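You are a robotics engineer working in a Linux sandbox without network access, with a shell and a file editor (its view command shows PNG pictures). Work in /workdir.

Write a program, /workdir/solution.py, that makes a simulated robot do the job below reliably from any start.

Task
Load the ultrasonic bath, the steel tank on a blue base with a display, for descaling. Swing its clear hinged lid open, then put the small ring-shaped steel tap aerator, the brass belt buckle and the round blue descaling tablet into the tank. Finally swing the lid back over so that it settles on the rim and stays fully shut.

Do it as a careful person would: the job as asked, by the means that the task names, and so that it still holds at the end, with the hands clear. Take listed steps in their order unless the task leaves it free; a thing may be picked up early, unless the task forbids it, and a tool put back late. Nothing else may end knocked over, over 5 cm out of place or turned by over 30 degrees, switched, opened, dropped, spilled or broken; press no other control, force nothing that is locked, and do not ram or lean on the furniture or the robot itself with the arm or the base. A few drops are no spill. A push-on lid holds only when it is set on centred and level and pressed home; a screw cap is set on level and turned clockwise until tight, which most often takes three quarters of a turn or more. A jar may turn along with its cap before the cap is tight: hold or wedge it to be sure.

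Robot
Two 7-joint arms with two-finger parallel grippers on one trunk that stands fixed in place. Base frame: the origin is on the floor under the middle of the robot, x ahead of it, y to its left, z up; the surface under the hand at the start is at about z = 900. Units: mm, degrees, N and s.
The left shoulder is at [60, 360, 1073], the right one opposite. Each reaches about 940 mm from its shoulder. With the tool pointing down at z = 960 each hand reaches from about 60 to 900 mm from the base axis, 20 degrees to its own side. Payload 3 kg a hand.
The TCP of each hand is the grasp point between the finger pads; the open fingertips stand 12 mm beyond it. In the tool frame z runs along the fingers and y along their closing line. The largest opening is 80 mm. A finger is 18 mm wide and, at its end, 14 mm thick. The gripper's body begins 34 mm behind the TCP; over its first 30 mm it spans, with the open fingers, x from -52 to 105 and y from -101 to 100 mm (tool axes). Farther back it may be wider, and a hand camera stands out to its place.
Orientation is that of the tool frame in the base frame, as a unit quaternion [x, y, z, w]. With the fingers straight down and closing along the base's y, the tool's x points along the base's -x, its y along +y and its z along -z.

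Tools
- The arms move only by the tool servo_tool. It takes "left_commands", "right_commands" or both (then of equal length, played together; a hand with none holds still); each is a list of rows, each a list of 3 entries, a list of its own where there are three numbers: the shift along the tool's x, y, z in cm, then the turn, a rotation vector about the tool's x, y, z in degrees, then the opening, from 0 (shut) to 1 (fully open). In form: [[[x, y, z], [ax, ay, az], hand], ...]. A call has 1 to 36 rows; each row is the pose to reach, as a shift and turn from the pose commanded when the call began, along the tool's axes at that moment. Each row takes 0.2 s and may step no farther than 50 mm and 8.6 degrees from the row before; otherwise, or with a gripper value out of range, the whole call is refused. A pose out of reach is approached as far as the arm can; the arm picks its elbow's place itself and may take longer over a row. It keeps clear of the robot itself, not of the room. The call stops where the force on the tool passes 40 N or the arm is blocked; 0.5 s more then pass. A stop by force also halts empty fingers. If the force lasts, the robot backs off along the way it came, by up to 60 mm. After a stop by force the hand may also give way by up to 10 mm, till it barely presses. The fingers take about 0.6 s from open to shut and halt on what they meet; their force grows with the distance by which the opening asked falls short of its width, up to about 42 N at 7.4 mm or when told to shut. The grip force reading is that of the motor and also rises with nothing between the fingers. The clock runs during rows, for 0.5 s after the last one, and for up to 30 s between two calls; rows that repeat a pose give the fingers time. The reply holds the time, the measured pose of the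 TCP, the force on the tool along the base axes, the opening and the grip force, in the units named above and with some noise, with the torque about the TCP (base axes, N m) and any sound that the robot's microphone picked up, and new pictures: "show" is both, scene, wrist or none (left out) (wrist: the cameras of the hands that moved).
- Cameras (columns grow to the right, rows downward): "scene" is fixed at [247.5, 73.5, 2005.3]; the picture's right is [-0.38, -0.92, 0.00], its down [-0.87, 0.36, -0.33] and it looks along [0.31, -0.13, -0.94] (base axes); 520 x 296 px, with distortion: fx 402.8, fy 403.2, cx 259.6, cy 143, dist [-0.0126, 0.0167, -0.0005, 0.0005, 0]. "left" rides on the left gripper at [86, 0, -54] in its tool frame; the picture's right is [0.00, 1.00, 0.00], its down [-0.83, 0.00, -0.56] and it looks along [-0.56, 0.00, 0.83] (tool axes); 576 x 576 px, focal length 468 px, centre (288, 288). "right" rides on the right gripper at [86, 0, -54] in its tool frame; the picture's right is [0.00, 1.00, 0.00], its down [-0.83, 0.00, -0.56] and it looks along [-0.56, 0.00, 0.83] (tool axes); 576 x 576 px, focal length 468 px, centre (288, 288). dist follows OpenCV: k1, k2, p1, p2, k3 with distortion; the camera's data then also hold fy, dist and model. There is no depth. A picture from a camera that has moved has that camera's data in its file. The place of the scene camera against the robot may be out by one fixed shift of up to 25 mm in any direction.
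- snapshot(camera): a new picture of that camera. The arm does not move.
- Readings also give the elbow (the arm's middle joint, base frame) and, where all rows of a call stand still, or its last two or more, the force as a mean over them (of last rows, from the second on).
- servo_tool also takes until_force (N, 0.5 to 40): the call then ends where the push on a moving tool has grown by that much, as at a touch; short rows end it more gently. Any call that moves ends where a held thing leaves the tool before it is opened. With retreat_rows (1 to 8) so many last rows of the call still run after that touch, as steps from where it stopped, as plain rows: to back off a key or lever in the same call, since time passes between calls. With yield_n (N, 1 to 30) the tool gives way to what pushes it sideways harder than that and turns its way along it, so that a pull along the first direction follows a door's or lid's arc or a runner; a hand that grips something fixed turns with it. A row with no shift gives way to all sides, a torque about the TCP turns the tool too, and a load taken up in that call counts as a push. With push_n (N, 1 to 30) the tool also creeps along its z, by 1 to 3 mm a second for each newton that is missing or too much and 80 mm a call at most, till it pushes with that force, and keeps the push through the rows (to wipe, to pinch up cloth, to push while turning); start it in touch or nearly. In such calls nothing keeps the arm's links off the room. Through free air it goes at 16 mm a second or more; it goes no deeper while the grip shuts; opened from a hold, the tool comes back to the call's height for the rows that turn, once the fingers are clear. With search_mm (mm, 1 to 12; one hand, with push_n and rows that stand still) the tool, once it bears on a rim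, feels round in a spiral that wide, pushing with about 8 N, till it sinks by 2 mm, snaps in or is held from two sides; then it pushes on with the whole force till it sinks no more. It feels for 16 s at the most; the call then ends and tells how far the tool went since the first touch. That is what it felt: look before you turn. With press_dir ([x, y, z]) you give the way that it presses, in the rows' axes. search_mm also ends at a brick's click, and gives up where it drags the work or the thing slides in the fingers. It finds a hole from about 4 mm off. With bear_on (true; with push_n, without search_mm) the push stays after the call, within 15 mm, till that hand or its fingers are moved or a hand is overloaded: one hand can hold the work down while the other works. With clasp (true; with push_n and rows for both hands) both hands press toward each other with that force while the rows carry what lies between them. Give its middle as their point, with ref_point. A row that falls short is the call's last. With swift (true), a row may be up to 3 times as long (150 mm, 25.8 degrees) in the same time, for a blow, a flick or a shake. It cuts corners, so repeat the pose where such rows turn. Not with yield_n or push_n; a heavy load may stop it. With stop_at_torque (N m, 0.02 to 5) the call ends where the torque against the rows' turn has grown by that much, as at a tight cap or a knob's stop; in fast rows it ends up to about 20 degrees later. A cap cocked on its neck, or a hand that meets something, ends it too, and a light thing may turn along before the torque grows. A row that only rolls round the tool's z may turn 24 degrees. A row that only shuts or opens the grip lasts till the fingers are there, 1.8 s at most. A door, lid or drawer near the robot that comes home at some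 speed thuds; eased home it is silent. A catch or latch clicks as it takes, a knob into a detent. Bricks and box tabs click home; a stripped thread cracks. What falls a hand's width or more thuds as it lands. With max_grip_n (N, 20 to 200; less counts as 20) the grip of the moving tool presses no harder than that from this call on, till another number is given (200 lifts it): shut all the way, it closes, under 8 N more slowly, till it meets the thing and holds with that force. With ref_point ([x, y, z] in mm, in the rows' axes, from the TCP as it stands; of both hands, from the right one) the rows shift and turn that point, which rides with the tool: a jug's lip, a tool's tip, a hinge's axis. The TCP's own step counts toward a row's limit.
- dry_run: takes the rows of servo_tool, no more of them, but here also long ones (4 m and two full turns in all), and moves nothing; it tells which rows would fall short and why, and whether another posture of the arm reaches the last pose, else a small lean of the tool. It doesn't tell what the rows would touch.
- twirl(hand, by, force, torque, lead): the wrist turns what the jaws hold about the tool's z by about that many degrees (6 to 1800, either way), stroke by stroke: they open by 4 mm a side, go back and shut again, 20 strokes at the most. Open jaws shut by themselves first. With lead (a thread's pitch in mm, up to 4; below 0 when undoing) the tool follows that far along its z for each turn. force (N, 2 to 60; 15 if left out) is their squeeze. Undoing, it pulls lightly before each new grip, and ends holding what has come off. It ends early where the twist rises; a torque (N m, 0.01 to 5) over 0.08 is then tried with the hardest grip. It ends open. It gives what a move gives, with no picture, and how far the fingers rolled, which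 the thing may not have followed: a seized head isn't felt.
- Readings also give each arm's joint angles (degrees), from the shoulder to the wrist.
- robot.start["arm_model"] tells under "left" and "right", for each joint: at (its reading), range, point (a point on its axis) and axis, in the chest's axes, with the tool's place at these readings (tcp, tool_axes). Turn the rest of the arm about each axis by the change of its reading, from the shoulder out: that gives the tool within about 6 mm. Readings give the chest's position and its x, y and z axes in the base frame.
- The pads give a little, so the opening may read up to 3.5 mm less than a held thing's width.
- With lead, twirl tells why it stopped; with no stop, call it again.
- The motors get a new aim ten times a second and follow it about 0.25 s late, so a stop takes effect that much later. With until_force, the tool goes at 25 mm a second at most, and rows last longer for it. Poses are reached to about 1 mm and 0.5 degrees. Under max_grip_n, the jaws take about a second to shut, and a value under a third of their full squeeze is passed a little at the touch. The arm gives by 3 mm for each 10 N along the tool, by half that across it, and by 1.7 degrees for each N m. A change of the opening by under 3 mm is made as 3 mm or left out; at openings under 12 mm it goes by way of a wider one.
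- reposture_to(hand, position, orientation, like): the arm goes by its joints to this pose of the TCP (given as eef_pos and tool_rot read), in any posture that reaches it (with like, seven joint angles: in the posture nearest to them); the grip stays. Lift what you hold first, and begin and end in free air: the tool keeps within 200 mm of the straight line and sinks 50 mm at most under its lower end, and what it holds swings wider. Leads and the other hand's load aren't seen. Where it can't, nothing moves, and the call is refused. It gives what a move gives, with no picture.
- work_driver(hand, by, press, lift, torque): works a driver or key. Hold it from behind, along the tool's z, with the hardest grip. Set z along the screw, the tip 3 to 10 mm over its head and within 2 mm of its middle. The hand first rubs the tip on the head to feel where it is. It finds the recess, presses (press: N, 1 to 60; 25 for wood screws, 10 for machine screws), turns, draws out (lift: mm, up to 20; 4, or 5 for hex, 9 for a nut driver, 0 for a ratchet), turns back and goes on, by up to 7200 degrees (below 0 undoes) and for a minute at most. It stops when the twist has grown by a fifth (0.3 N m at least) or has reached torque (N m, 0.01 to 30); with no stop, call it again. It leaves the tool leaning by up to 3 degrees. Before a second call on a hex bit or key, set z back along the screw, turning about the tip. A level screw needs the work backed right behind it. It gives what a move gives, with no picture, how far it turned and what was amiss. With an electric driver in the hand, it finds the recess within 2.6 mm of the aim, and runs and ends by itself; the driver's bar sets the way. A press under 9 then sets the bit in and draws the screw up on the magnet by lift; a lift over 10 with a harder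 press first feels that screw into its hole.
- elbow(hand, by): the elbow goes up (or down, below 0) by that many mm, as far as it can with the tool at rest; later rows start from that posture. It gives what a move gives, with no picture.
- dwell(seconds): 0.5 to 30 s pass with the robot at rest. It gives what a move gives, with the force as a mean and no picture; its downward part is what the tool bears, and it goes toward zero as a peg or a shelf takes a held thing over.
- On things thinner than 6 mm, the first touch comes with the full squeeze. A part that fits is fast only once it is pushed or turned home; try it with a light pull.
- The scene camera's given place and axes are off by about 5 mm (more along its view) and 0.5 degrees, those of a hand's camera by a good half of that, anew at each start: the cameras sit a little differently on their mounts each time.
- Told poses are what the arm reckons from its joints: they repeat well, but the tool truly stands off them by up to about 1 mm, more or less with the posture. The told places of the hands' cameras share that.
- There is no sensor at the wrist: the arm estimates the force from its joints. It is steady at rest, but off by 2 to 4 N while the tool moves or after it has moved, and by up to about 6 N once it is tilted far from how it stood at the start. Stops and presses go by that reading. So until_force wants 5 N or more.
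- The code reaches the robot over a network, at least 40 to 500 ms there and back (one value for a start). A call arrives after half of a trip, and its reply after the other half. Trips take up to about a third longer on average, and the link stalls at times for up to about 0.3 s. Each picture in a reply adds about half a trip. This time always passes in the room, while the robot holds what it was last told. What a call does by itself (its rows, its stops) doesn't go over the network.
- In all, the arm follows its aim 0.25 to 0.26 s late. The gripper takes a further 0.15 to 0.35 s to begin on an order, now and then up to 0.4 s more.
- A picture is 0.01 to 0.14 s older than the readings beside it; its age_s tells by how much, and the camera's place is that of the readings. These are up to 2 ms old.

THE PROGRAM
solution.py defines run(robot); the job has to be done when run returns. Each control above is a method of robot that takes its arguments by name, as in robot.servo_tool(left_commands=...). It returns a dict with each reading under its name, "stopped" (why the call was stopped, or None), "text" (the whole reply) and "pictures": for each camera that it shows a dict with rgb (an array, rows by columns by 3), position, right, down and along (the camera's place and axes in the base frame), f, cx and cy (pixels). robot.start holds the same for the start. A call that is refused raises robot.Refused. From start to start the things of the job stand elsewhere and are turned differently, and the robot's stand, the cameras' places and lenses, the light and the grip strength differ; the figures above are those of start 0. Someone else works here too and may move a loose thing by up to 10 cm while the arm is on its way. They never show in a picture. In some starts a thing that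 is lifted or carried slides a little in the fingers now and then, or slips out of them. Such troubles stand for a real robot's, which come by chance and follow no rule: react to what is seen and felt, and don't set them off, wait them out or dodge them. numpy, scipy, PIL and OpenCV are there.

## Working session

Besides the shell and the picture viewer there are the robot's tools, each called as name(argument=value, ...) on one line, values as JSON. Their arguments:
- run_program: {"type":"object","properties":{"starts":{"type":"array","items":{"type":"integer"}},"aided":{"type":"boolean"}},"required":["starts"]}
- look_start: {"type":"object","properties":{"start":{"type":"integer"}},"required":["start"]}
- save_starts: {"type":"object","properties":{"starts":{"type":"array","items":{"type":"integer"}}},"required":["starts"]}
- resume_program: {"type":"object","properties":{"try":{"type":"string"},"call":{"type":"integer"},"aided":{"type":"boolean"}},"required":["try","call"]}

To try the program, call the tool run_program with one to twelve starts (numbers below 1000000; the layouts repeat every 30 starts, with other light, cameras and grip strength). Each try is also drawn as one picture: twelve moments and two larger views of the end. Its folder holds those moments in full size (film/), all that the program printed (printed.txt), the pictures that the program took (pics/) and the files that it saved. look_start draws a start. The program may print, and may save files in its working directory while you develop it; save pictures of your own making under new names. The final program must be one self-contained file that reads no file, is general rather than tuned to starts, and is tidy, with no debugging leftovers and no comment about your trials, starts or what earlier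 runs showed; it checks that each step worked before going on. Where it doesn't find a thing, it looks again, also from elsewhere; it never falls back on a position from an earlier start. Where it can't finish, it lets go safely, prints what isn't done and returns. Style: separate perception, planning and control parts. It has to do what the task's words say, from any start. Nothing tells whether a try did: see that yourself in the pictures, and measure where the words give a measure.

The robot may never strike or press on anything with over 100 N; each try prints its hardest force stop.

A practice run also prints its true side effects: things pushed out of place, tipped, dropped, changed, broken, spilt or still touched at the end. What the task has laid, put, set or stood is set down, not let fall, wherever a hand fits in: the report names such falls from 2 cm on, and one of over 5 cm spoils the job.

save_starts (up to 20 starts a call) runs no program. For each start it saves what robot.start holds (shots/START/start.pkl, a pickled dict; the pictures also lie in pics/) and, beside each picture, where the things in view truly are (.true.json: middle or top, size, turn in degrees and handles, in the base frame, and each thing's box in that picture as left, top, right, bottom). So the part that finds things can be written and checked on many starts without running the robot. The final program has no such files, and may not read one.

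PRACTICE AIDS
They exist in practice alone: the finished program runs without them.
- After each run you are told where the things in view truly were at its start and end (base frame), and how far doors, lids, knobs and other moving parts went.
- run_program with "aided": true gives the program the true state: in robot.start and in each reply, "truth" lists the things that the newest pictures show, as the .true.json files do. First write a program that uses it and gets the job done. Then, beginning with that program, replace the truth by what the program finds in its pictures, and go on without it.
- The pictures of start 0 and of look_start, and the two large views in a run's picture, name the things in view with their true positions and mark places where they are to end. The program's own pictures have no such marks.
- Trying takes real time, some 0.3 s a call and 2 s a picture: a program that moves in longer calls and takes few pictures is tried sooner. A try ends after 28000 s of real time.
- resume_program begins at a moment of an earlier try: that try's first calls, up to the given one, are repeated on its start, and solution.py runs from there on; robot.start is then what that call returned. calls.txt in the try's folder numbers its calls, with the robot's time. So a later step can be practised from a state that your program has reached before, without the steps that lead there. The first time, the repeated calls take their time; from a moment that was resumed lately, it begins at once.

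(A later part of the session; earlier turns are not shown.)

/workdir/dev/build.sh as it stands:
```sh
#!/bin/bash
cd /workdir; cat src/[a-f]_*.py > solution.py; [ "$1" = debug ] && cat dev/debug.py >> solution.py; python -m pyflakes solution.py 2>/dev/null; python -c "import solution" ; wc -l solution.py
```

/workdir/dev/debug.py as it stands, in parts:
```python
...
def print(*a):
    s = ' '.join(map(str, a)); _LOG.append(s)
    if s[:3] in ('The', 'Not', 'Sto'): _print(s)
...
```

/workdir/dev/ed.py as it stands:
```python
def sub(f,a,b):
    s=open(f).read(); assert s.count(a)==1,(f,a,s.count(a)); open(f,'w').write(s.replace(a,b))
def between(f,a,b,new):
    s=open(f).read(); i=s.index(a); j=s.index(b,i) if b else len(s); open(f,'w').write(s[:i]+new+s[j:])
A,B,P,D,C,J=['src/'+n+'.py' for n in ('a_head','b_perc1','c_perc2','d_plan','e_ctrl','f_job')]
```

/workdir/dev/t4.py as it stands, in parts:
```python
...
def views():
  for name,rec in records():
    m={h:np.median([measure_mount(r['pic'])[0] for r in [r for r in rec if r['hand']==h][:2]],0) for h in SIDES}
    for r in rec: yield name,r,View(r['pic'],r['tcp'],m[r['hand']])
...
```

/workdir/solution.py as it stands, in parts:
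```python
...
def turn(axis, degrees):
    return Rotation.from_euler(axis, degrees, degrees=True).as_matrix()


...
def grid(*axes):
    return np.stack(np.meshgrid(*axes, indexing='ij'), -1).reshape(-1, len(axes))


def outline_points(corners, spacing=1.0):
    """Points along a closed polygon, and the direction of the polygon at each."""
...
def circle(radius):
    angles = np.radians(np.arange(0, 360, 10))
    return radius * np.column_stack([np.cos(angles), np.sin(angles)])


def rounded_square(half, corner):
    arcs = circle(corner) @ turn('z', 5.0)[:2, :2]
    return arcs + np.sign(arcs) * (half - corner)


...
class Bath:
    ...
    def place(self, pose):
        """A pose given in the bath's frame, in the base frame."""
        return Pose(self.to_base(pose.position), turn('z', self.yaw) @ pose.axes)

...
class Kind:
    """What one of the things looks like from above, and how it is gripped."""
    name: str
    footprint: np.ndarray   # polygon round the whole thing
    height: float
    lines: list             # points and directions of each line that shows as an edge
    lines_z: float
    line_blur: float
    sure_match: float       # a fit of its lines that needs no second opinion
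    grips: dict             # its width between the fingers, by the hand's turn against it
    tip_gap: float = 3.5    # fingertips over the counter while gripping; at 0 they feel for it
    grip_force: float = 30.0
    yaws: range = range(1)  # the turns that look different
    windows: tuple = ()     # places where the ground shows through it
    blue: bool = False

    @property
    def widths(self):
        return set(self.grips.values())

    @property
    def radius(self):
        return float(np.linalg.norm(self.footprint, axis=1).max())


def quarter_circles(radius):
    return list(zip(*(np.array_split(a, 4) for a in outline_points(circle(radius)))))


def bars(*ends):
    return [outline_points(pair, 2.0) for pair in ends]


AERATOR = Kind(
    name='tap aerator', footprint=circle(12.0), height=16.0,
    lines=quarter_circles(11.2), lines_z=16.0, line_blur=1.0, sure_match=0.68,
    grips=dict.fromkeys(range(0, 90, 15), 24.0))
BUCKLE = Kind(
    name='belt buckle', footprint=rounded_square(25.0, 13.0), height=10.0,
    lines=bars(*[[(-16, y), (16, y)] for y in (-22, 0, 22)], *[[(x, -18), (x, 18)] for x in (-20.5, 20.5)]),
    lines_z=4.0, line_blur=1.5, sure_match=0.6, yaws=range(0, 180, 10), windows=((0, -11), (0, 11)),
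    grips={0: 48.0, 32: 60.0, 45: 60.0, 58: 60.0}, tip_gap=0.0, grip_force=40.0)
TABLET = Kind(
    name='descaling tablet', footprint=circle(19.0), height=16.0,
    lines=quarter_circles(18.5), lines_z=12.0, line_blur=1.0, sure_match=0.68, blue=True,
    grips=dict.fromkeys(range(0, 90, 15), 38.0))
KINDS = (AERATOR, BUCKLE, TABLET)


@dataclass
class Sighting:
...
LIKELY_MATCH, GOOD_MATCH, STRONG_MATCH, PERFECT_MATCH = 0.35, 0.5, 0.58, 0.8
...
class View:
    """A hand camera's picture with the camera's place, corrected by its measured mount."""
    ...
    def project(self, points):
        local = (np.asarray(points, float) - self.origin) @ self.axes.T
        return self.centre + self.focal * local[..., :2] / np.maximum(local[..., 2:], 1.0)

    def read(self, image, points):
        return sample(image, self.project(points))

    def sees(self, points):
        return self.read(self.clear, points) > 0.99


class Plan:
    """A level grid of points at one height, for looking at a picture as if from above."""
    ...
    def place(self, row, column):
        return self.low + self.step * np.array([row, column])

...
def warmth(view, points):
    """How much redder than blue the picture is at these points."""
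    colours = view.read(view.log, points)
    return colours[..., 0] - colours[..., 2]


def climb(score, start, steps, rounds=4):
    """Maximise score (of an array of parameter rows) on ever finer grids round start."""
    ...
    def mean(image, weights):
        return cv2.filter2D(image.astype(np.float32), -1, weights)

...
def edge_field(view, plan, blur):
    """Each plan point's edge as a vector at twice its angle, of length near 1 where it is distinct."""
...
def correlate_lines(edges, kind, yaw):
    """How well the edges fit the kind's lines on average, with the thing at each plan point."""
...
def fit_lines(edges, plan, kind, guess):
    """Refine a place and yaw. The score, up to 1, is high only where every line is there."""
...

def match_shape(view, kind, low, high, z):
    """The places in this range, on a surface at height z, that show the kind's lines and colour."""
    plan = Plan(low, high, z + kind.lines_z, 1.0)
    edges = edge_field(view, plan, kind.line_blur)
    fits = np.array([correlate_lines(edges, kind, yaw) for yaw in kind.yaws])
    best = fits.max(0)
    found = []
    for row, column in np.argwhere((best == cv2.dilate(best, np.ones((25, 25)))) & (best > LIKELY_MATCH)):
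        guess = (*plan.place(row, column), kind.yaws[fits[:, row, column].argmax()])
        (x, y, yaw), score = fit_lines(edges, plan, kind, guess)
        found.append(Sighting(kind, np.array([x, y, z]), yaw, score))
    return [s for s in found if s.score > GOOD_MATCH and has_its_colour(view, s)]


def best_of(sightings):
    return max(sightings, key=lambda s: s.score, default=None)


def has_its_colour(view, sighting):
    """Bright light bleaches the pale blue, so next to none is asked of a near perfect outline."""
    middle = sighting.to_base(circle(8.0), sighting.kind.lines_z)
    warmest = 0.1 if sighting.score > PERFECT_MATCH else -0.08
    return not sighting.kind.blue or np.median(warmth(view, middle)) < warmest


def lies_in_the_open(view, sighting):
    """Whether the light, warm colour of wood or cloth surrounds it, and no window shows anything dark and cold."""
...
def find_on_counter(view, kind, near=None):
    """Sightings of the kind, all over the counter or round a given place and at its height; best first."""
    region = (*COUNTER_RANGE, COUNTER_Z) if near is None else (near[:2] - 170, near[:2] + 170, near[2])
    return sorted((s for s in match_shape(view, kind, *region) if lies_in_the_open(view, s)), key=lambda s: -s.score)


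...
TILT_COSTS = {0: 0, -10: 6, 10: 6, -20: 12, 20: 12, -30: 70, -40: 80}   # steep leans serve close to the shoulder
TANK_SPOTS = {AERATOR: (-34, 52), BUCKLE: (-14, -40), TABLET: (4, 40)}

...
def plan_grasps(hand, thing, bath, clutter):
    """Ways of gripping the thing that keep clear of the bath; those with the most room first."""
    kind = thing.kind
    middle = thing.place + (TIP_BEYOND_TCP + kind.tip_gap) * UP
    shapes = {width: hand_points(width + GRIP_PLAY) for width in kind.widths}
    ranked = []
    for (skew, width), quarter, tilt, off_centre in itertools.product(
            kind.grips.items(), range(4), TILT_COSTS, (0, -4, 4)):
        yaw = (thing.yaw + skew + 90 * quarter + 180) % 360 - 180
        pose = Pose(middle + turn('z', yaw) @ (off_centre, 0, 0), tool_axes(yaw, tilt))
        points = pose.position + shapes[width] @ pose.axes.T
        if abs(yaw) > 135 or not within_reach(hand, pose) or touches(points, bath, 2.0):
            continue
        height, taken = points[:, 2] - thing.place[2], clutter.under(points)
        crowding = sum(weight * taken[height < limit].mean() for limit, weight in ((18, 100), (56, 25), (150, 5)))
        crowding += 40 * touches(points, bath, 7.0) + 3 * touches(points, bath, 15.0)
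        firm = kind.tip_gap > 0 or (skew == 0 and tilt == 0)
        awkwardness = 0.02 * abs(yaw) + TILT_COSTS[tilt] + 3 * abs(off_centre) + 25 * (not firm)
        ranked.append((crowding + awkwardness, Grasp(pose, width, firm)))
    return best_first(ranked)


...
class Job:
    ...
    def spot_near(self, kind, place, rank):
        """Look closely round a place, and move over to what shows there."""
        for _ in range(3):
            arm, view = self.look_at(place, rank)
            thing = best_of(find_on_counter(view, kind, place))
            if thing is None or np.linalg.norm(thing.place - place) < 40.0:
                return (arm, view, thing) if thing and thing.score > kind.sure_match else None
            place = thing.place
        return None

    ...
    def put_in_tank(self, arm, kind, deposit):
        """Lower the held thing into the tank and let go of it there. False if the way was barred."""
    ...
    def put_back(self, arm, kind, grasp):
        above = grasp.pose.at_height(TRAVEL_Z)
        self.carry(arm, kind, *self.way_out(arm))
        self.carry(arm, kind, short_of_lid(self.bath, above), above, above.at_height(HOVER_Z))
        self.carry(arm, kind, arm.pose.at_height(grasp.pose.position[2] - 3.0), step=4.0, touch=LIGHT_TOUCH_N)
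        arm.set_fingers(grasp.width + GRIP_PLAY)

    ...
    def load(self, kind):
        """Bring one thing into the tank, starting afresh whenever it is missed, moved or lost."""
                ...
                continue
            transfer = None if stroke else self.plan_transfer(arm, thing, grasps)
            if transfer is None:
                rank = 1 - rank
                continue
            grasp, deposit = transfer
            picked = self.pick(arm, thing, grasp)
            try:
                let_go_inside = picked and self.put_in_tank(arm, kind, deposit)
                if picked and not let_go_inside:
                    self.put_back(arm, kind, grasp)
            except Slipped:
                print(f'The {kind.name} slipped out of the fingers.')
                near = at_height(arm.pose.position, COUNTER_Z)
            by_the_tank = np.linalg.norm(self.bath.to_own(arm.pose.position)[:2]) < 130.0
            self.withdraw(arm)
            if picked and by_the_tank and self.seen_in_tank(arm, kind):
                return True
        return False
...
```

View /workdir/view/m.jpg

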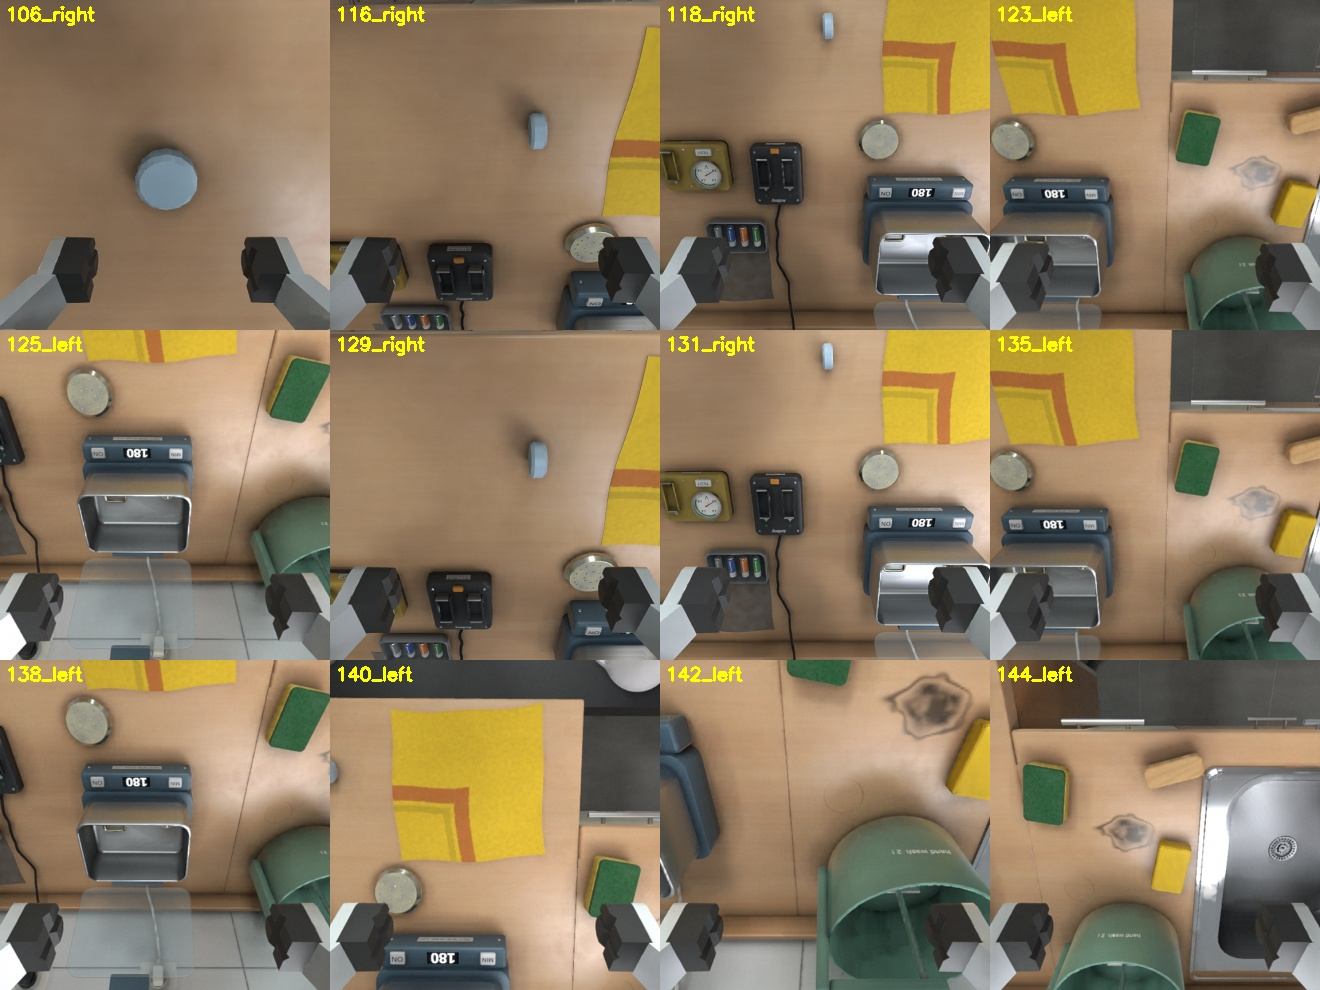

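```bash
cd /workdir && python - <<'E'
import sys
sys.path.insert(0,'dev')
from ed import *
# geometry
sub(A,'''    lines: list             # points and directions of each line that shows as an edge
    lines_z: float
    line_blur: float
    sure_match: float       # a fit of its lines that needs no second opinion
    grips: dict             # its width between the fingers, by the hand's turn against it
    tip_gap''','''    seen_z: float           # the height of what it is recognised by
    sure_match: float       # a fit that needs no second opinion
    grips: dict             # its width between the fingers, by the hand's turn against it
    lines: list = None      # points and directions of each line that shows as an edge
    line_blur: float = 1.0
    solid: object = None    # for want of such lines, the points whose hull is its silhouette
    tip_gap''')
sub(A,'''    blue: bool = False
''','''    blue: bool = False
    other_lies: tuple = ()  # the same thing, as it may come to rest after a fall
''')
between(A,"AERATOR = Kind(","KINDS = ",'''AERATOR = Kind(
    name='tap aerator', footprint=circle(12.0), height=16.0, seen_z=16.0, sure_match=0.68,
    lines=quarter_circles(11.2), grips=dict.fromkeys(range(0, 180, 15), 24.0))
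BUCKLE = Kind(
    name='belt buckle', footprint=rounded_square(25.0, 13.0), height=10.0, seen_z=4.0, sure_match=0.6,
    lines=bars(*[[(-16, y), (16, y)] for y in (-22, 0, 22)], *[[(x, -18), (x, 18)] for x in (-20.5, 20.5)]),
    line_blur=1.5, yaws=range(0, 180, 10), windows=((0, -11), (0, 11)), tip_gap=0.0, grip_force=40.0,
    grips={0: 48.0, 90: 48.0, **dict.fromkeys((32, 45, 58, 122, 135, 148), 60.0)})
TABLET_ON_EDGE = Kind(
    name='descaling tablet', footprint=outline_points([(19, 8), (-19, 8), (-19, -8), (19, -8)], 4.0)[0],
    height=38.0, seen_z=19.0, sure_match=0.64, blue=True, yaws=range(0, 180, 10),
    solid=np.array([(x, y, z + 19.0) for x, z in circle(19.0) for y in (-7.0, 7.0)]),
    grips={0: 16.0, 90: 38.0}, tip_gap=7.0)
TABLET = Kind(
    name='descaling tablet', footprint=circle(19.0), height=16.0, seen_z=12.0, sure_match=0.68, blue=True,
    lines=quarter_circles(18.5), grips=dict.fromkeys(range(0, 180, 15), 38.0), other_lies=(TABLET_ON_EDGE,))
''')
for f in (P,D,J):
    s=open(f).read(); open(f,'w').write(s.replace('lines_z','seen_z'))
# perception
between(P,"def match_shape(","def best_of(",'''def match_lines(view, kind, low, high, z):
    plan = Plan(low, high, z + kind.seen_z, 1.0)
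    edges = edge_field(view, plan, kind.line_blur)
    fits = np.array([correlate_lines(edges, kind, yaw) for yaw in kind.yaws])
    best = fits.max(0)
    for row, column in np.argwhere((best == cv2.dilate(best, np.ones((25, 25)))) & (best > LIKELY_MATCH)):
        guess = (*plan.place(row, column), kind.yaws[fits[:, row, column].argmax()])
        (x, y, yaw), score = fit_lines(edges, plan, kind, guess)
        yield Sighting(kind, np.array([x, y, z]), yaw, score)


def fit_silhouette(view, kind, rim, z):
    """The sighting that best fills this rim. Its score is scaled down, as a silhouette tells less than lines."""
    def hull(points):
        return cv2.convexHull(view.project(points).astype(np.float32))

    def overlap(x, y, yaw):
        solid = hull((x, y, z) + kind.solid @ turn('z', yaw).T)
        shared = cv2.intersectConvexConvex(patch, solid)[0]
        return shared / (cv2.contourArea(patch) + cv2.contourArea(solid) - shared)

    def score(poses):
        return np.array([overlap(*pose) for pose in poses])

    patch, sweep = hull(rim), grid(rim[:, :1].mean(0), rim[:, 1:2].mean(0), kind.yaws)
    (x, y, yaw), share = climb(score, sweep[np.argmax(score(sweep))], (1.0, 1.0, 4.0), 3)
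    return Sighting(kind, np.array([x, y, z]), yaw, 0.8 * share)


def match_silhouettes(view, kind, low, high, z):
    plan = Plan(low, high, z + kind.seen_z, 1.0)
    cold = ((warmth(view, plan.points) < 0.1) & view.sees(plan.points)).astype(np.uint8)
    cold = cv2.morphologyEx(cold, cv2.MORPH_OPEN, np.ones((5, 5)))
    for contour in cv2.findContours(cold, cv2.RETR_EXTERNAL, cv2.CHAIN_APPROX_NONE)[0]:
        if 0.2 < cv2.contourArea(contour) / (2 * kind.radius) ** 2 < 1.2:
            yield fit_silhouette(view, kind, plan.points[contour[:, 0, 1], contour[:, 0, 0]], z)


def match_shape(view, kind, low, high, z):
    """The places in this range, on a surface at height z, that show the kind's shape and colour."""
    match = match_lines if kind.lines else match_silhouettes
    return [s for s in match(view, kind, low, high, z) if s.score > GOOD_MATCH and has_its_colour(view, s)]


''')
sub(P,'''    return sorted((s for s in match_shape(view, kind, *region) if lies_in_the_open(view, s)), key=lambda s: -s.score)
''','''    found = [s for lie in (kind, *kind.other_lies) for s in match_shape(view, lie, *region)]
    return sorted((s for s in found if lies_in_the_open(view, s)), key=lambda s: -s.score)
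''')
# planning
sub(D,"TANK_SPOTS = {AERATOR: (-34, 52), BUCKLE: (-14, -40), TABLET: (4, 40)}","TANK_SPOTS = {AERATOR: (-34, 52), BUCKLE: (-14, -40), TABLET: (4, 40), TABLET_ON_EDGE: (4, 40)}")
sub(D,'''    for (skew, width), quarter, tilt, off_centre in itertools.product(
            kind.grips.items(), range(4), TILT_COSTS, (0, -4, 4)):
        yaw = (thing.yaw + skew + 90 * quarter + 180) % 360 - 180
''','''    for (skew, width), about_face, tilt, off_centre in itertools.product(
            kind.grips.items(), (0, 180), TILT_COSTS, (0, -4, 4)):
        yaw = (thing.yaw + skew + about_face + 180) % 360 - 180
''')
sub(D,"(skew == 0 and tilt == 0)","(skew % 90 == 0 and tilt == 0)")
# job
sub(J,"thing and thing.score > kind.sure_match","thing and thing.score > thing.kind.sure_match")
sub(J,"self.put_in_tank(arm, kind, deposit)\n                if picked and not let_go_inside:\n                    self.put_back(arm, kind, grasp)","self.put_in_tank(arm, thing.kind, deposit)\n                if picked and not let_go_inside:\n                    self.put_back(arm, thing.kind, grasp)")
E
dev/build.sh; awk 'length>120' src/*.py; cat > dev/t35.py <<'E'
import sys,pickle,glob; sys.path.insert(0,'.')
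from solution import *
from multiprocessing import Pool
cv2.setNumThreads(1)
def one(f):
    out=[]
    for i,w in enumerate(pickle.load(open(f,'rb'))):
        if 'face_tab' in w['tag'] or 'seen_in_tank' in w['tag']: continue
        v=View(w['pic'],w['tcp'],w['mount']); t=w['truth'].get('descaling tablet',{}).get('centre',[0,0,0])
        S=find_on_counter(v,TABLET); flat=[s for s in S if s.kind is TABLET]
        for s in S:
            if s.kind is TABLET_ON_EDGE:
                real=math.dist(s.place[:2],t[:2])<30
                out.append((real,round(s.score,2),round(max([q.score for q in flat if math.dist(q.place,s.place)<30],default=0),2),f.split('/')[1],i,s.place[:2].round(),w['tag'][:22]))
    return out
F=[f for r in ('025','026','032','034','036','037') for f in glob.glob(f'runs/{r}*/views.pkl')]
with Pool(4) as p: R=[x for o in p.map(one,F) for x in o]
false=sorted((r for r in R if not r[0]),key=lambda r:-r[1]); print(len(F),'runs; false',len(false)); [print(r) for r in false[:8]]
real=sorted((r for r in R if r[0]),key=lambda r:r[2]-r[1]); print('flat tablet seen as on edge',len(real),'wins',sum(r[1]>r[2] for r in real)); [print(r) for r in real[:6]]
E
time python dev/t35.py
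```

```text
1321 solution.py
38 runs; false 3
(False, 0.68, 0, '025_start125', 43, array([713.,  23.]), 'look_from<bath_views<s')
(False, 0.64, 0, '037_start194', 9, array([587., 310.]), 'pick<load')
(False, 0.56, 0, '032_start54', 13, array([541., 357.]), 'pick<load')
flat tablet seen as on edge 208 wins 3
(True, 0.57, 0, '036_start188', 6, array([292., -80.]), 'look_from<look_round<s')
(True, 0.57, 0, '037_start183', 15, array([532., -94.]), 'look_from<look_at<spot')
(True, 0.64, 0.63, '036_start189', 8, array([ 435., -190.]), 'look_from<look_round<s')
(True, 0.51, 0.56, '036_start193', 6, array([ 294., -195.]), 'look_from<look_round<s')
(True, 0.68, 0.76, '036_start181', 18, array([300., -71.]), 'pick<load')
(True, 0.54, 0.66, '036_start188', 0, array([289., -93.]), 'look_from<look_round<l')
real	3m49.351s
user	6m48.751s
sys	0m29.306s
```

```bash
cd /workdir && ls && ls dev && wc -l solution.py && ls runs 2>/dev/null | tail -20
```

```text
dev
final_v1.py
final_v2.py
pics
runs
shots
solution.py
src
src_v1
src_v2
src_v3
src_v4
src_v5
start0
view
build.sh
cal0.py
crop.py
data.py
debug.py
drop.py
dropdata.py
e1.py
e10.py
e11.py
e12.py
e13.py
e2.py
e3.py
e4.py
e5.py
e6.py
e7.py
e8.py
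e9.py
ed.py
ends.py
held.py
kin.py
lib.py
liderr.py
lidtest.py
lietest.py
mont.py
moved.py
near.py
nonear.py
onrose.py
rect.py
sheet.py
sheet2.py
slide.py
slips.py
sum.py
t1.py
t10.py
t11.py
t12.py
t13.py
t14.py
t15.py
t16.py
t17.py
t18.py
t19.py
t2.py
t20.py
t21.py
t22.py
t23.py
t24.py
t3.py
t30.py
t31.py
t32.py
t33.py
t34.pkl
t34.py
t35.py
t4.py
t5.py
t6.py
t7.py
t8.py
t9.py
vw.py
1321 solution.py
036_start180
036_start181
036_start182
036_start183
036_start186
036_start188
036_start189
036_start190
036_start191
036_start193
037_start181
037_start183
037_start192
037_start194
037_start197
038_start25
038_start26
038_start27
038_start28
038_start29
```

```bash
cd /workdir && cat src/a_head.py src/b_perc1.py
```

```text
"""Load the ultrasonic bath: open its lid, put three things in, and shut the lid again.

Parts: geometry (the known shapes), perception (pictures to places), planning (places to
hand poses), control (poses to motions) and the job that strings them together.
Units are mm, degrees and N, in the robot's base frame unless stated otherwise.
"""
import contextlib
import itertools
import math
from dataclasses import dataclass

import cv2
import numpy as np
from scipy.spatial.transform import Rotation


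# ======================================================================================
# Geometry
# ======================================================================================

COUNTER_Z = 900.0
COUNTER_RANGE = (180.0, -620.0), (1050.0, 620.0)
SIDES = {'left': 1.0, 'right': -1.0}
UP = np.array([0.0, 0.0, 1.0])
TOOL_DOWN = np.diag([-1.0, 1.0, -1.0])

# The hand, in its tool frame. The camera's axes are its right, down and viewing directions.
FULL_OPENING = 80.0
TIP_BEYOND_TCP = 12.0
CAMERA_PLACE = np.array([86.0, 0.0, -54.0])
CAMERA_AXES = np.array([[0.0, 1.0, 0.0], [-0.827, 0.0, -0.562], [-0.562, 0.0, 0.827]])
PAD_OUTLINE = np.array([
    (9.1, 49.5, -6.4), (8.9, 49.5, 7.7), (8.6, 49.5, 9.3), (6.3, 40.3, 11.0),
    (2.3, 40.3, 11.7), (2.0, 40.3, 9.7), (-2.0, 40.0, 11.0), (-5.5, 40.0, 10.7),
    (-7.7, 40.0, 8.3), (-8.4, 40.0, 5.0), (-4.8, 40.0, 0.5), (-8.8, 40.3, 0.5),
    (-8.7, 40.3, -6.0), (-8.8, 48.6, -6.3), (8.7, 48.6, -6.1)])

# The bath, in its own frame: origin on the counter under the tank's middle, x to the hinge.
TANK_FLOOR, TANK_RIM = 54.0, 136.0
TANK_INSIDE, TANK_OUTSIDE, TANK_CORNER = (66.0, 92.0), (70.0, 96.0), 21.0
BASE_MIDDLE, BASE_HALF, BASE_TOP = (-14.0, 0.0), (100.0, 105.0), 50.0
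PANEL_X, PANEL_Z = -97.0, 46.0
HINGE = np.array([76.0, 0.0, 146.0])
OPEN_LID_MIDDLE, OPEN_LID_HALF, OPEN_LID_TOP = (98.0, 0.0), (30.0, 103.0), 320.0
LID_STOP = 105.0

# The tab on the lid's front edge, from the hinge with the lid shut.
TAB_WIDTH = 60.0
TAB_GRIP = np.array([-165.0, 0.0, -4.0])
TAB_CORNERS = np.array(list(itertools.product((-173.0, -146.0), (-29.5, 29.5), (-7.0, -0.5))))


def turn(axis, degrees):
    return Rotation.from_euler(axis, degrees, degrees=True).as_matrix()


def tool_axes(yaw=0.0, tilt=0.0, roll=0.0):
    """A tool pointing down, its fingers rolled to the left, tilted ahead, then yawed."""
    return turn('z', yaw) @ turn('y', -tilt) @ turn('x', roll) @ TOOL_DOWN


def grid(*axes):
    return np.stack(np.meshgrid(*axes, indexing='ij'), -1).reshape(-1, len(axes))


def outline_points(corners, spacing=1.0):
    """Points along a closed polygon, and the direction of the polygon at each."""
    corners, points, directions = np.asarray(corners, float), [], []
    for a, b in zip(corners, np.roll(corners, -1, 0)):
        count = max(1, round(np.linalg.norm(b - a) / spacing))
        points += [a + (b - a) * (k + 0.5) / count for k in range(count)]
        directions += [(b - a) / np.linalg.norm(b - a)] * count
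    return np.array(points), np.array(directions)


def circle(radius):
    angles = np.radians(np.arange(0, 360, 10))
    return radius * np.column_stack([np.cos(angles), np.sin(angles)])


def rounded_square(half, corner):
    arcs = circle(corner) @ turn('z', 5.0)[:2, :2]
    return arcs + np.sign(arcs) * (half - corner)


def at_height(points, z):
    points = np.asarray(points, float)[..., :2]
    return np.concatenate([points, np.full(points.shape[:-1] + (1,), z)], -1)


@dataclass
class Pose:
    position: np.ndarray
    axes: np.ndarray

    def at_height(self, z):
        return Pose(at_height(self.position, z), self.axes)

    def backed(self, distance):
        return Pose(self.position - distance * self.axes[:, 2], self.axes)


@dataclass
class Bath:
    x: float
    y: float
    yaw: float

    @property
    def origin(self):
        return np.array([self.x, self.y, COUNTER_Z])

    def to_base(self, points):
        return np.asarray(points, float) @ turn('z', self.yaw).T + self.origin

    def to_own(self, points):
        return (np.asarray(points, float) - self.origin) @ turn('z', self.yaw)

    def covers(self, point):
        """Whether the point lies within the base's outline or behind it, as far back as the open lid."""
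        x, y, _ = self.to_own(point)
        return BASE_MIDDLE[0] - BASE_HALF[0] < x < OPEN_LID_MIDDLE[0] + OPEN_LID_HALF[0] and abs(y) < BASE_HALF[1]

    def place(self, pose):
        """A pose given in the bath's frame, in the base frame."""
        return Pose(self.to_base(pose.position), turn('z', self.yaw) @ pose.axes)

    def on_lid(self, points, angle):
        """Points given from the hinge with the lid shut, in the base frame at this lid angle."""
        return self.to_base(HINGE + np.asarray(points) @ turn('y', angle).T)

    def lid_angle(self, tab):
        """The lid's angle when its tab is gripped at this place."""
        x, _, z = self.to_own(tab) - HINGE
        return math.degrees(math.atan2(z, -x) - math.atan2(TAB_GRIP[2], -TAB_GRIP[0]))


@dataclass(eq=False)
class Kind:
    """What one of the things looks like from above, and how it is gripped."""
    name: str
    footprint: np.ndarray   # polygon round the whole thing
    height: float
    seen_z: float           # the height of what it is recognised by
    sure_match: float       # a fit that needs no second opinion
    grips: dict             # its width between the fingers, by the hand's turn against it
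    lines: list = None      # points and directions of each line that shows as an edge
    line_blur: float = 1.0
    solid: object = None    # for want of such lines, the points whose hull is its silhouette
    tip_gap: float = 3.5    # fingertips over the counter while gripping; at 0 they feel for it
    grip_force: float = 30.0
    yaws: range = range(1)  # the turns that look different
    windows: tuple = ()     # places where the ground shows through it
    blue: bool = False
    other_lies: tuple = ()  # the same thing, as it may come to rest after a fall

    @property
    def widths(self):
        return set(self.grips.values())

    @property
    def radius(self):
        return float(np.linalg.norm(self.footprint, axis=1).max())


def quarter_circles(radius):
    return list(zip(*(np.array_split(a, 4) for a in outline_points(circle(radius)))))


def bars(*ends):
    return [outline_points(pair, 2.0) for pair in ends]


AERATOR = Kind(
    name='tap aerator', footprint=circle(12.0), height=16.0, seen_z=16.0, sure_match=0.68,
    lines=quarter_circles(11.2), grips=dict.fromkeys(range(0, 180, 15), 24.0))
BUCKLE = Kind(
    name='belt buckle', footprint=rounded_square(25.0, 13.0), height=10.0, seen_z=4.0, sure_match=0.6,
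    lines=bars(*[[(-16, y), (16, y)] for y in (-22, 0, 22)], *[[(x, -18), (x, 18)] for x in (-20.5, 20.5)]),
    line_blur=1.5, yaws=range(0, 180, 10), windows=((0, -11), (0, 11)), tip_gap=0.0, grip_force=40.0,
    grips={0: 48.0, 90: 48.0, **dict.fromkeys((32, 45, 58, 122, 135, 148), 60.0)})
TABLET_ON_EDGE = Kind(
    name='descaling tablet', footprint=outline_points([(19, 8), (-19, 8), (-19, -8), (19, -8)], 4.0)[0],
    height=38.0, seen_z=19.0, sure_match=0.64, blue=True, yaws=range(0, 180, 10),
    solid=np.array([(x, y, z + 19.0) for x, z in circle(19.0) for y in (-7.0, 7.0)]),
    grips={0: 16.0, 90: 38.0}, tip_gap=7.0)
TABLET = Kind(
    name='descaling tablet', footprint=circle(19.0), height=16.0, seen_z=12.0, sure_match=0.68, blue=True,
    lines=quarter_circles(18.5), grips=dict.fromkeys(range(0, 180, 15), 38.0), other_lies=(TABLET_ON_EDGE,))
KINDS = (AERATOR, BUCKLE, TABLET)


@dataclass
class Sighting:
    kind: Kind
    place: np.ndarray       # the middle of its foot
    yaw: float
    score: float

    def to_base(self, points, z=0.0):
        return self.place + at_height(points, z) @ turn('z', self.yaw).T


@dataclass
class Grasp:
    pose: Pose
    width: float
    firm: bool              # a flat thing is held firmly only by its sides, with the fingers upright

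# ======================================================================================
# Perception
# ======================================================================================

LIKELY_MATCH, GOOD_MATCH, STRONG_MATCH, PERFECT_MATCH = 0.35, 0.5, 0.58, 0.8
PANEL_MATCH, TAB_MATCH = 0.45, 0.7


class View:
    """A hand camera's picture with the camera's place, corrected by its measured mount."""

    def __init__(self, picture, tcp, mount):
        self.rgb = np.ascontiguousarray(picture['rgb'], np.uint8)
        self.focal = float(picture['f'])
        self.centre = np.array([picture['cx'], picture['cy']]) - 0.5
        told = np.array([picture['right'], picture['down'], picture['along']], float)
        tool = told.T @ CAMERA_AXES
        self.origin = np.asarray(tcp) + tool @ CAMERA_PLACE + mount[:3] @ told
        self.axes = turn('z', mount[3]) @ told
        self.log = np.log(self.rgb.astype(np.float32) + 8.0)
        self.gray = np.log(self.rgb.astype(np.float32).mean(-1) + 8.0)
        self.clear = np.zeros(self.gray.shape, np.float32)
        self.clear[2:-2, 2:-2] = 1.0
        self.clear[400:, :150] = self.clear[400:, -150:] = 0.0

    def project(self, points):
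        local = (np.asarray(points, float) - self.origin) @ self.axes.T
        return self.centre + self.focal * local[..., :2] / np.maximum(local[..., 2:], 1.0)

    def read(self, image, points):
        return sample(image, self.project(points))

    def sees(self, points):
        return self.read(self.clear, points) > 0.99


class Plan:
    """A level grid of points at one height, for looking at a picture as if from above."""

    def __init__(self, low, high, z, step):
        self.low, self.step = np.array(low, float), step
        xs, ys = (np.arange(low[k], high[k], step) for k in range(2))
        self.points = grid(xs, ys, [z]).reshape(len(xs), len(ys), 3)

    def place(self, row, column):
        return self.low + self.step * np.array([row, column])

    def pixels(self, points):
        return (points[..., :2] - self.low)[..., ::-1] / self.step


def sample(image, pixels):
    """The image's values at these pixels, of any array shape; zero outside the picture."""
    flat = np.clip(pixels.reshape(-1, 2), -9, 9999).astype(np.float32)
    padded = np.pad(flat, ((0, -len(flat) % 1024), (0, 0))).reshape(-1, 1024, 2)
    values = cv2.remap(image, padded, None, cv2.INTER_LINEAR)
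    return values.reshape(-1, *image.shape[2:])[:len(flat)].reshape(pixels.shape[:-1] + image.shape[2:])


def gradient(image, sigma):
    smooth = cv2.GaussianBlur(image, (0, 0), sigma)
    return np.stack([cv2.Sobel(smooth, cv2.CV_32F, 1, 0), cv2.Sobel(smooth, cv2.CV_32F, 0, 1)], -1) / 8


def warmth(view, points):
    """How much redder than blue the picture is at these points."""
    colours = view.read(view.log, points)
    return colours[..., 0] - colours[..., 2]


def climb(score, start, steps, rounds=4):
    """Maximise score (of an array of parameter rows) on ever finer grids round start."""
    best, steps = np.array(start, float), np.array(steps, float)
    offsets = grid(*[(-1, 0, 1)] * len(best))
    for _ in range(rounds):
        for _ in range(6):
            trials = best + offsets * steps
            values = score(trials)
            best = trials[np.argmax(values)]
            if not offsets[np.argmax(values)].any():
                break
        steps = steps / 2
    return best, float(values.max())


def measure_mount(picture):
    """The camera's offset on the hand (shift along its axes, roll), from the open pads' outline.

    Returns the offset and how well the outline fits, from 0 to 1."""
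    gray = np.log(picture['rgb'].astype(np.float32).mean(-1) + 8.0)
    centre = np.array([picture['cx'], picture['cy']]) - 0.5
    points, normals = [], []
    for side in (1, -1):
        on_pad, along = outline_points((PAD_OUTLINE * [1, side, 1] - CAMERA_PLACE) @ CAMERA_AXES.T, 1.0)
        way = along[:, :2] * on_pad[:, 2:] - on_pad[:, :2] * along[:, 2:]
        points.append(on_pad)
        normals.append(side * way[:, ::-1] * [-1, 1] / np.linalg.norm(way, axis=1, keepdims=True))
    points, normals = np.vstack(points), np.vstack(normals)

    def scorer(sigma):
        slope = gradient(gray, sigma)

        def score(mounts):
            local = points - mounts[:, None, :3]
            flat = (local[..., 0] + 1j * local[..., 1]) / local[..., 2] * np.exp(1j * np.radians(mounts[:, 3:]))
            pixels = centre + picture['f'] * np.stack([flat.real, flat.imag], -1)
            return np.tanh((sample(slope, pixels) * normals).sum(-1) * sigma / 0.2).mean(-1)
        return score

    shifts = np.arange(-9.0, 9.1, 1.0)
    trials = grid(shifts, shifts, np.arange(-8.0, 8.1, 2.0), [0.0])
    rough, _ = climb(scorer(3.0), trials[np.argmax(scorer(3.0)(trials))], (0.5, 0.5, 1.0, 0.4), 2)
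    return climb(scorer(1.2), rough, (0.2, 0.2, 0.4, 0.2), 3)


def panel_pattern(x, y):
    """The brightness of the bath's control panel round its middle (two keys, a lit display), and its extent."""
    x, y = np.abs(x), np.abs(y)
    value = np.zeros(x.shape, np.float32)
    value[(x < 10) & (y < 25)] = -0.7
    value[(x < 8) & (y < 19)] = 0.7
    value[(x < 10) & (np.abs(y - 70) < 12)] = 1.0
    return value, ((x < 15) & (y < 96)).astype(np.float32)


def match_panel(view, plan, yaw):
    """How well each plan point fits the middle of the panel at this yaw, from -1 to 1."""
    def mean(image, weights):
        return cv2.filter2D(image.astype(np.float32), -1, weights)

    half = np.abs(turn('z', yaw)[:2, :2]) @ (15, 96) // plan.step + 1
    offsets = grid(*[np.arange(-h, h + 1) * plan.step for h in half], [0.0]) @ turn('z', yaw)
    value, mask = (a.reshape((2 * half + 1).astype(int)) for a in panel_pattern(offsets[:, 0], offsets[:, 1]))
    value, mask = (value - value[mask > 0].mean()) * mask, mask / mask.sum()
    top = view.read(cv2.GaussianBlur(view.gray, (0, 0), 1.0), plan.points)
    spread = np.maximum(mean(top * top, mask) - mean(top, mask) ** 2, 0) + 0.02
    match = mean(top, value * mask) / np.sqrt(spread * (value ** 2 * mask).sum())
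    seen_and_blue = (mean(view.sees(plan.points), mask) >= 0.97) & (mean(warmth(view, plan.points), mask) <= 0)
    return np.where(seen_and_blue, match, -1.0)


def find_bath(view, near=None):
    """The bath's place, from its control panel; None where that isn't seen."""
    if near is None:
        plan, yaws = Plan((300, -600), (1050, 600), COUNTER_Z + PANEL_Z, 3.0), np.arange(-40, 41, 5.0)
    else:
        middle = near.to_base((PANEL_X, 0, 0))[:2]
        plan, yaws = Plan(middle - 220, middle + 220, COUNTER_Z + PANEL_Z, 3.0), near.yaw + np.arange(-20, 21, 5.0)
    matches = np.array([match_panel(view, plan, yaw) for yaw in yaws])
    best, row, column = np.unravel_index(matches.argmax(), matches.shape)
    return fit_panel(view, (*plan.place(row, column), yaws[best])) if matches.max() > PANEL_MATCH else None


def fit_panel(view, guess):
    """Refine the panel's middle and yaw by the outlines of its keys and of its display."""
    points, normals = [], []
    for middle, half, sign in ((70, 11.5, 1), (-70, 11.5, 1), (0, 25, -1)):
        box = np.array([(-1, -1, 0), (1, -1, 0), (1, 1, 0), (-1, 1, 0)]) * (9.7, half, 0)
        edge, along = outline_points(box, 1.5)
        inward = np.cross(UP, along)
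        height = 44.0 + 4.0 * (sign > 0) * (inward[:, 0] < 0.5)
        points.append(edge + (0, middle, 0) + np.outer(height, UP))
        normals.append(sign * inward)
    points, normals = np.vstack(points), np.vstack(normals)

    def scorer(sigma):
        slope = gradient(view.gray, sigma)

        def score(poses):
            turns = turn('z', poses[:, 2:]).transpose(0, 2, 1)
            placed = points @ turns + at_height(poses, COUNTER_Z)[:, None]
            pixels = view.project(placed)
            across = view.project(placed + normals @ turns) - pixels
            across /= np.linalg.norm(across, axis=-1, keepdims=True)
            return np.tanh((sample(slope, pixels) * across).sum(-1) * sigma / 0.3).mean(-1)
        return score

    trials = guess + grid(np.arange(-6, 6.1, 1.5), np.arange(-4.5, 4.6, 1.5), np.arange(-7.5, 7.6, 1.5))
    rough, _ = climb(scorer(2.0), trials[np.argmax(scorer(2.0)(trials))], (1.0, 1.0, 1.0), 2)
    (x, y, yaw), _ = climb(scorer(1.0), rough, (0.5, 0.5, 0.5))
    middle = np.array([x, y, 0]) - turn('z', yaw) @ (PANEL_X, 0, 0)
    return Bath(float(middle[0]), float(middle[1]), float(yaw))
```

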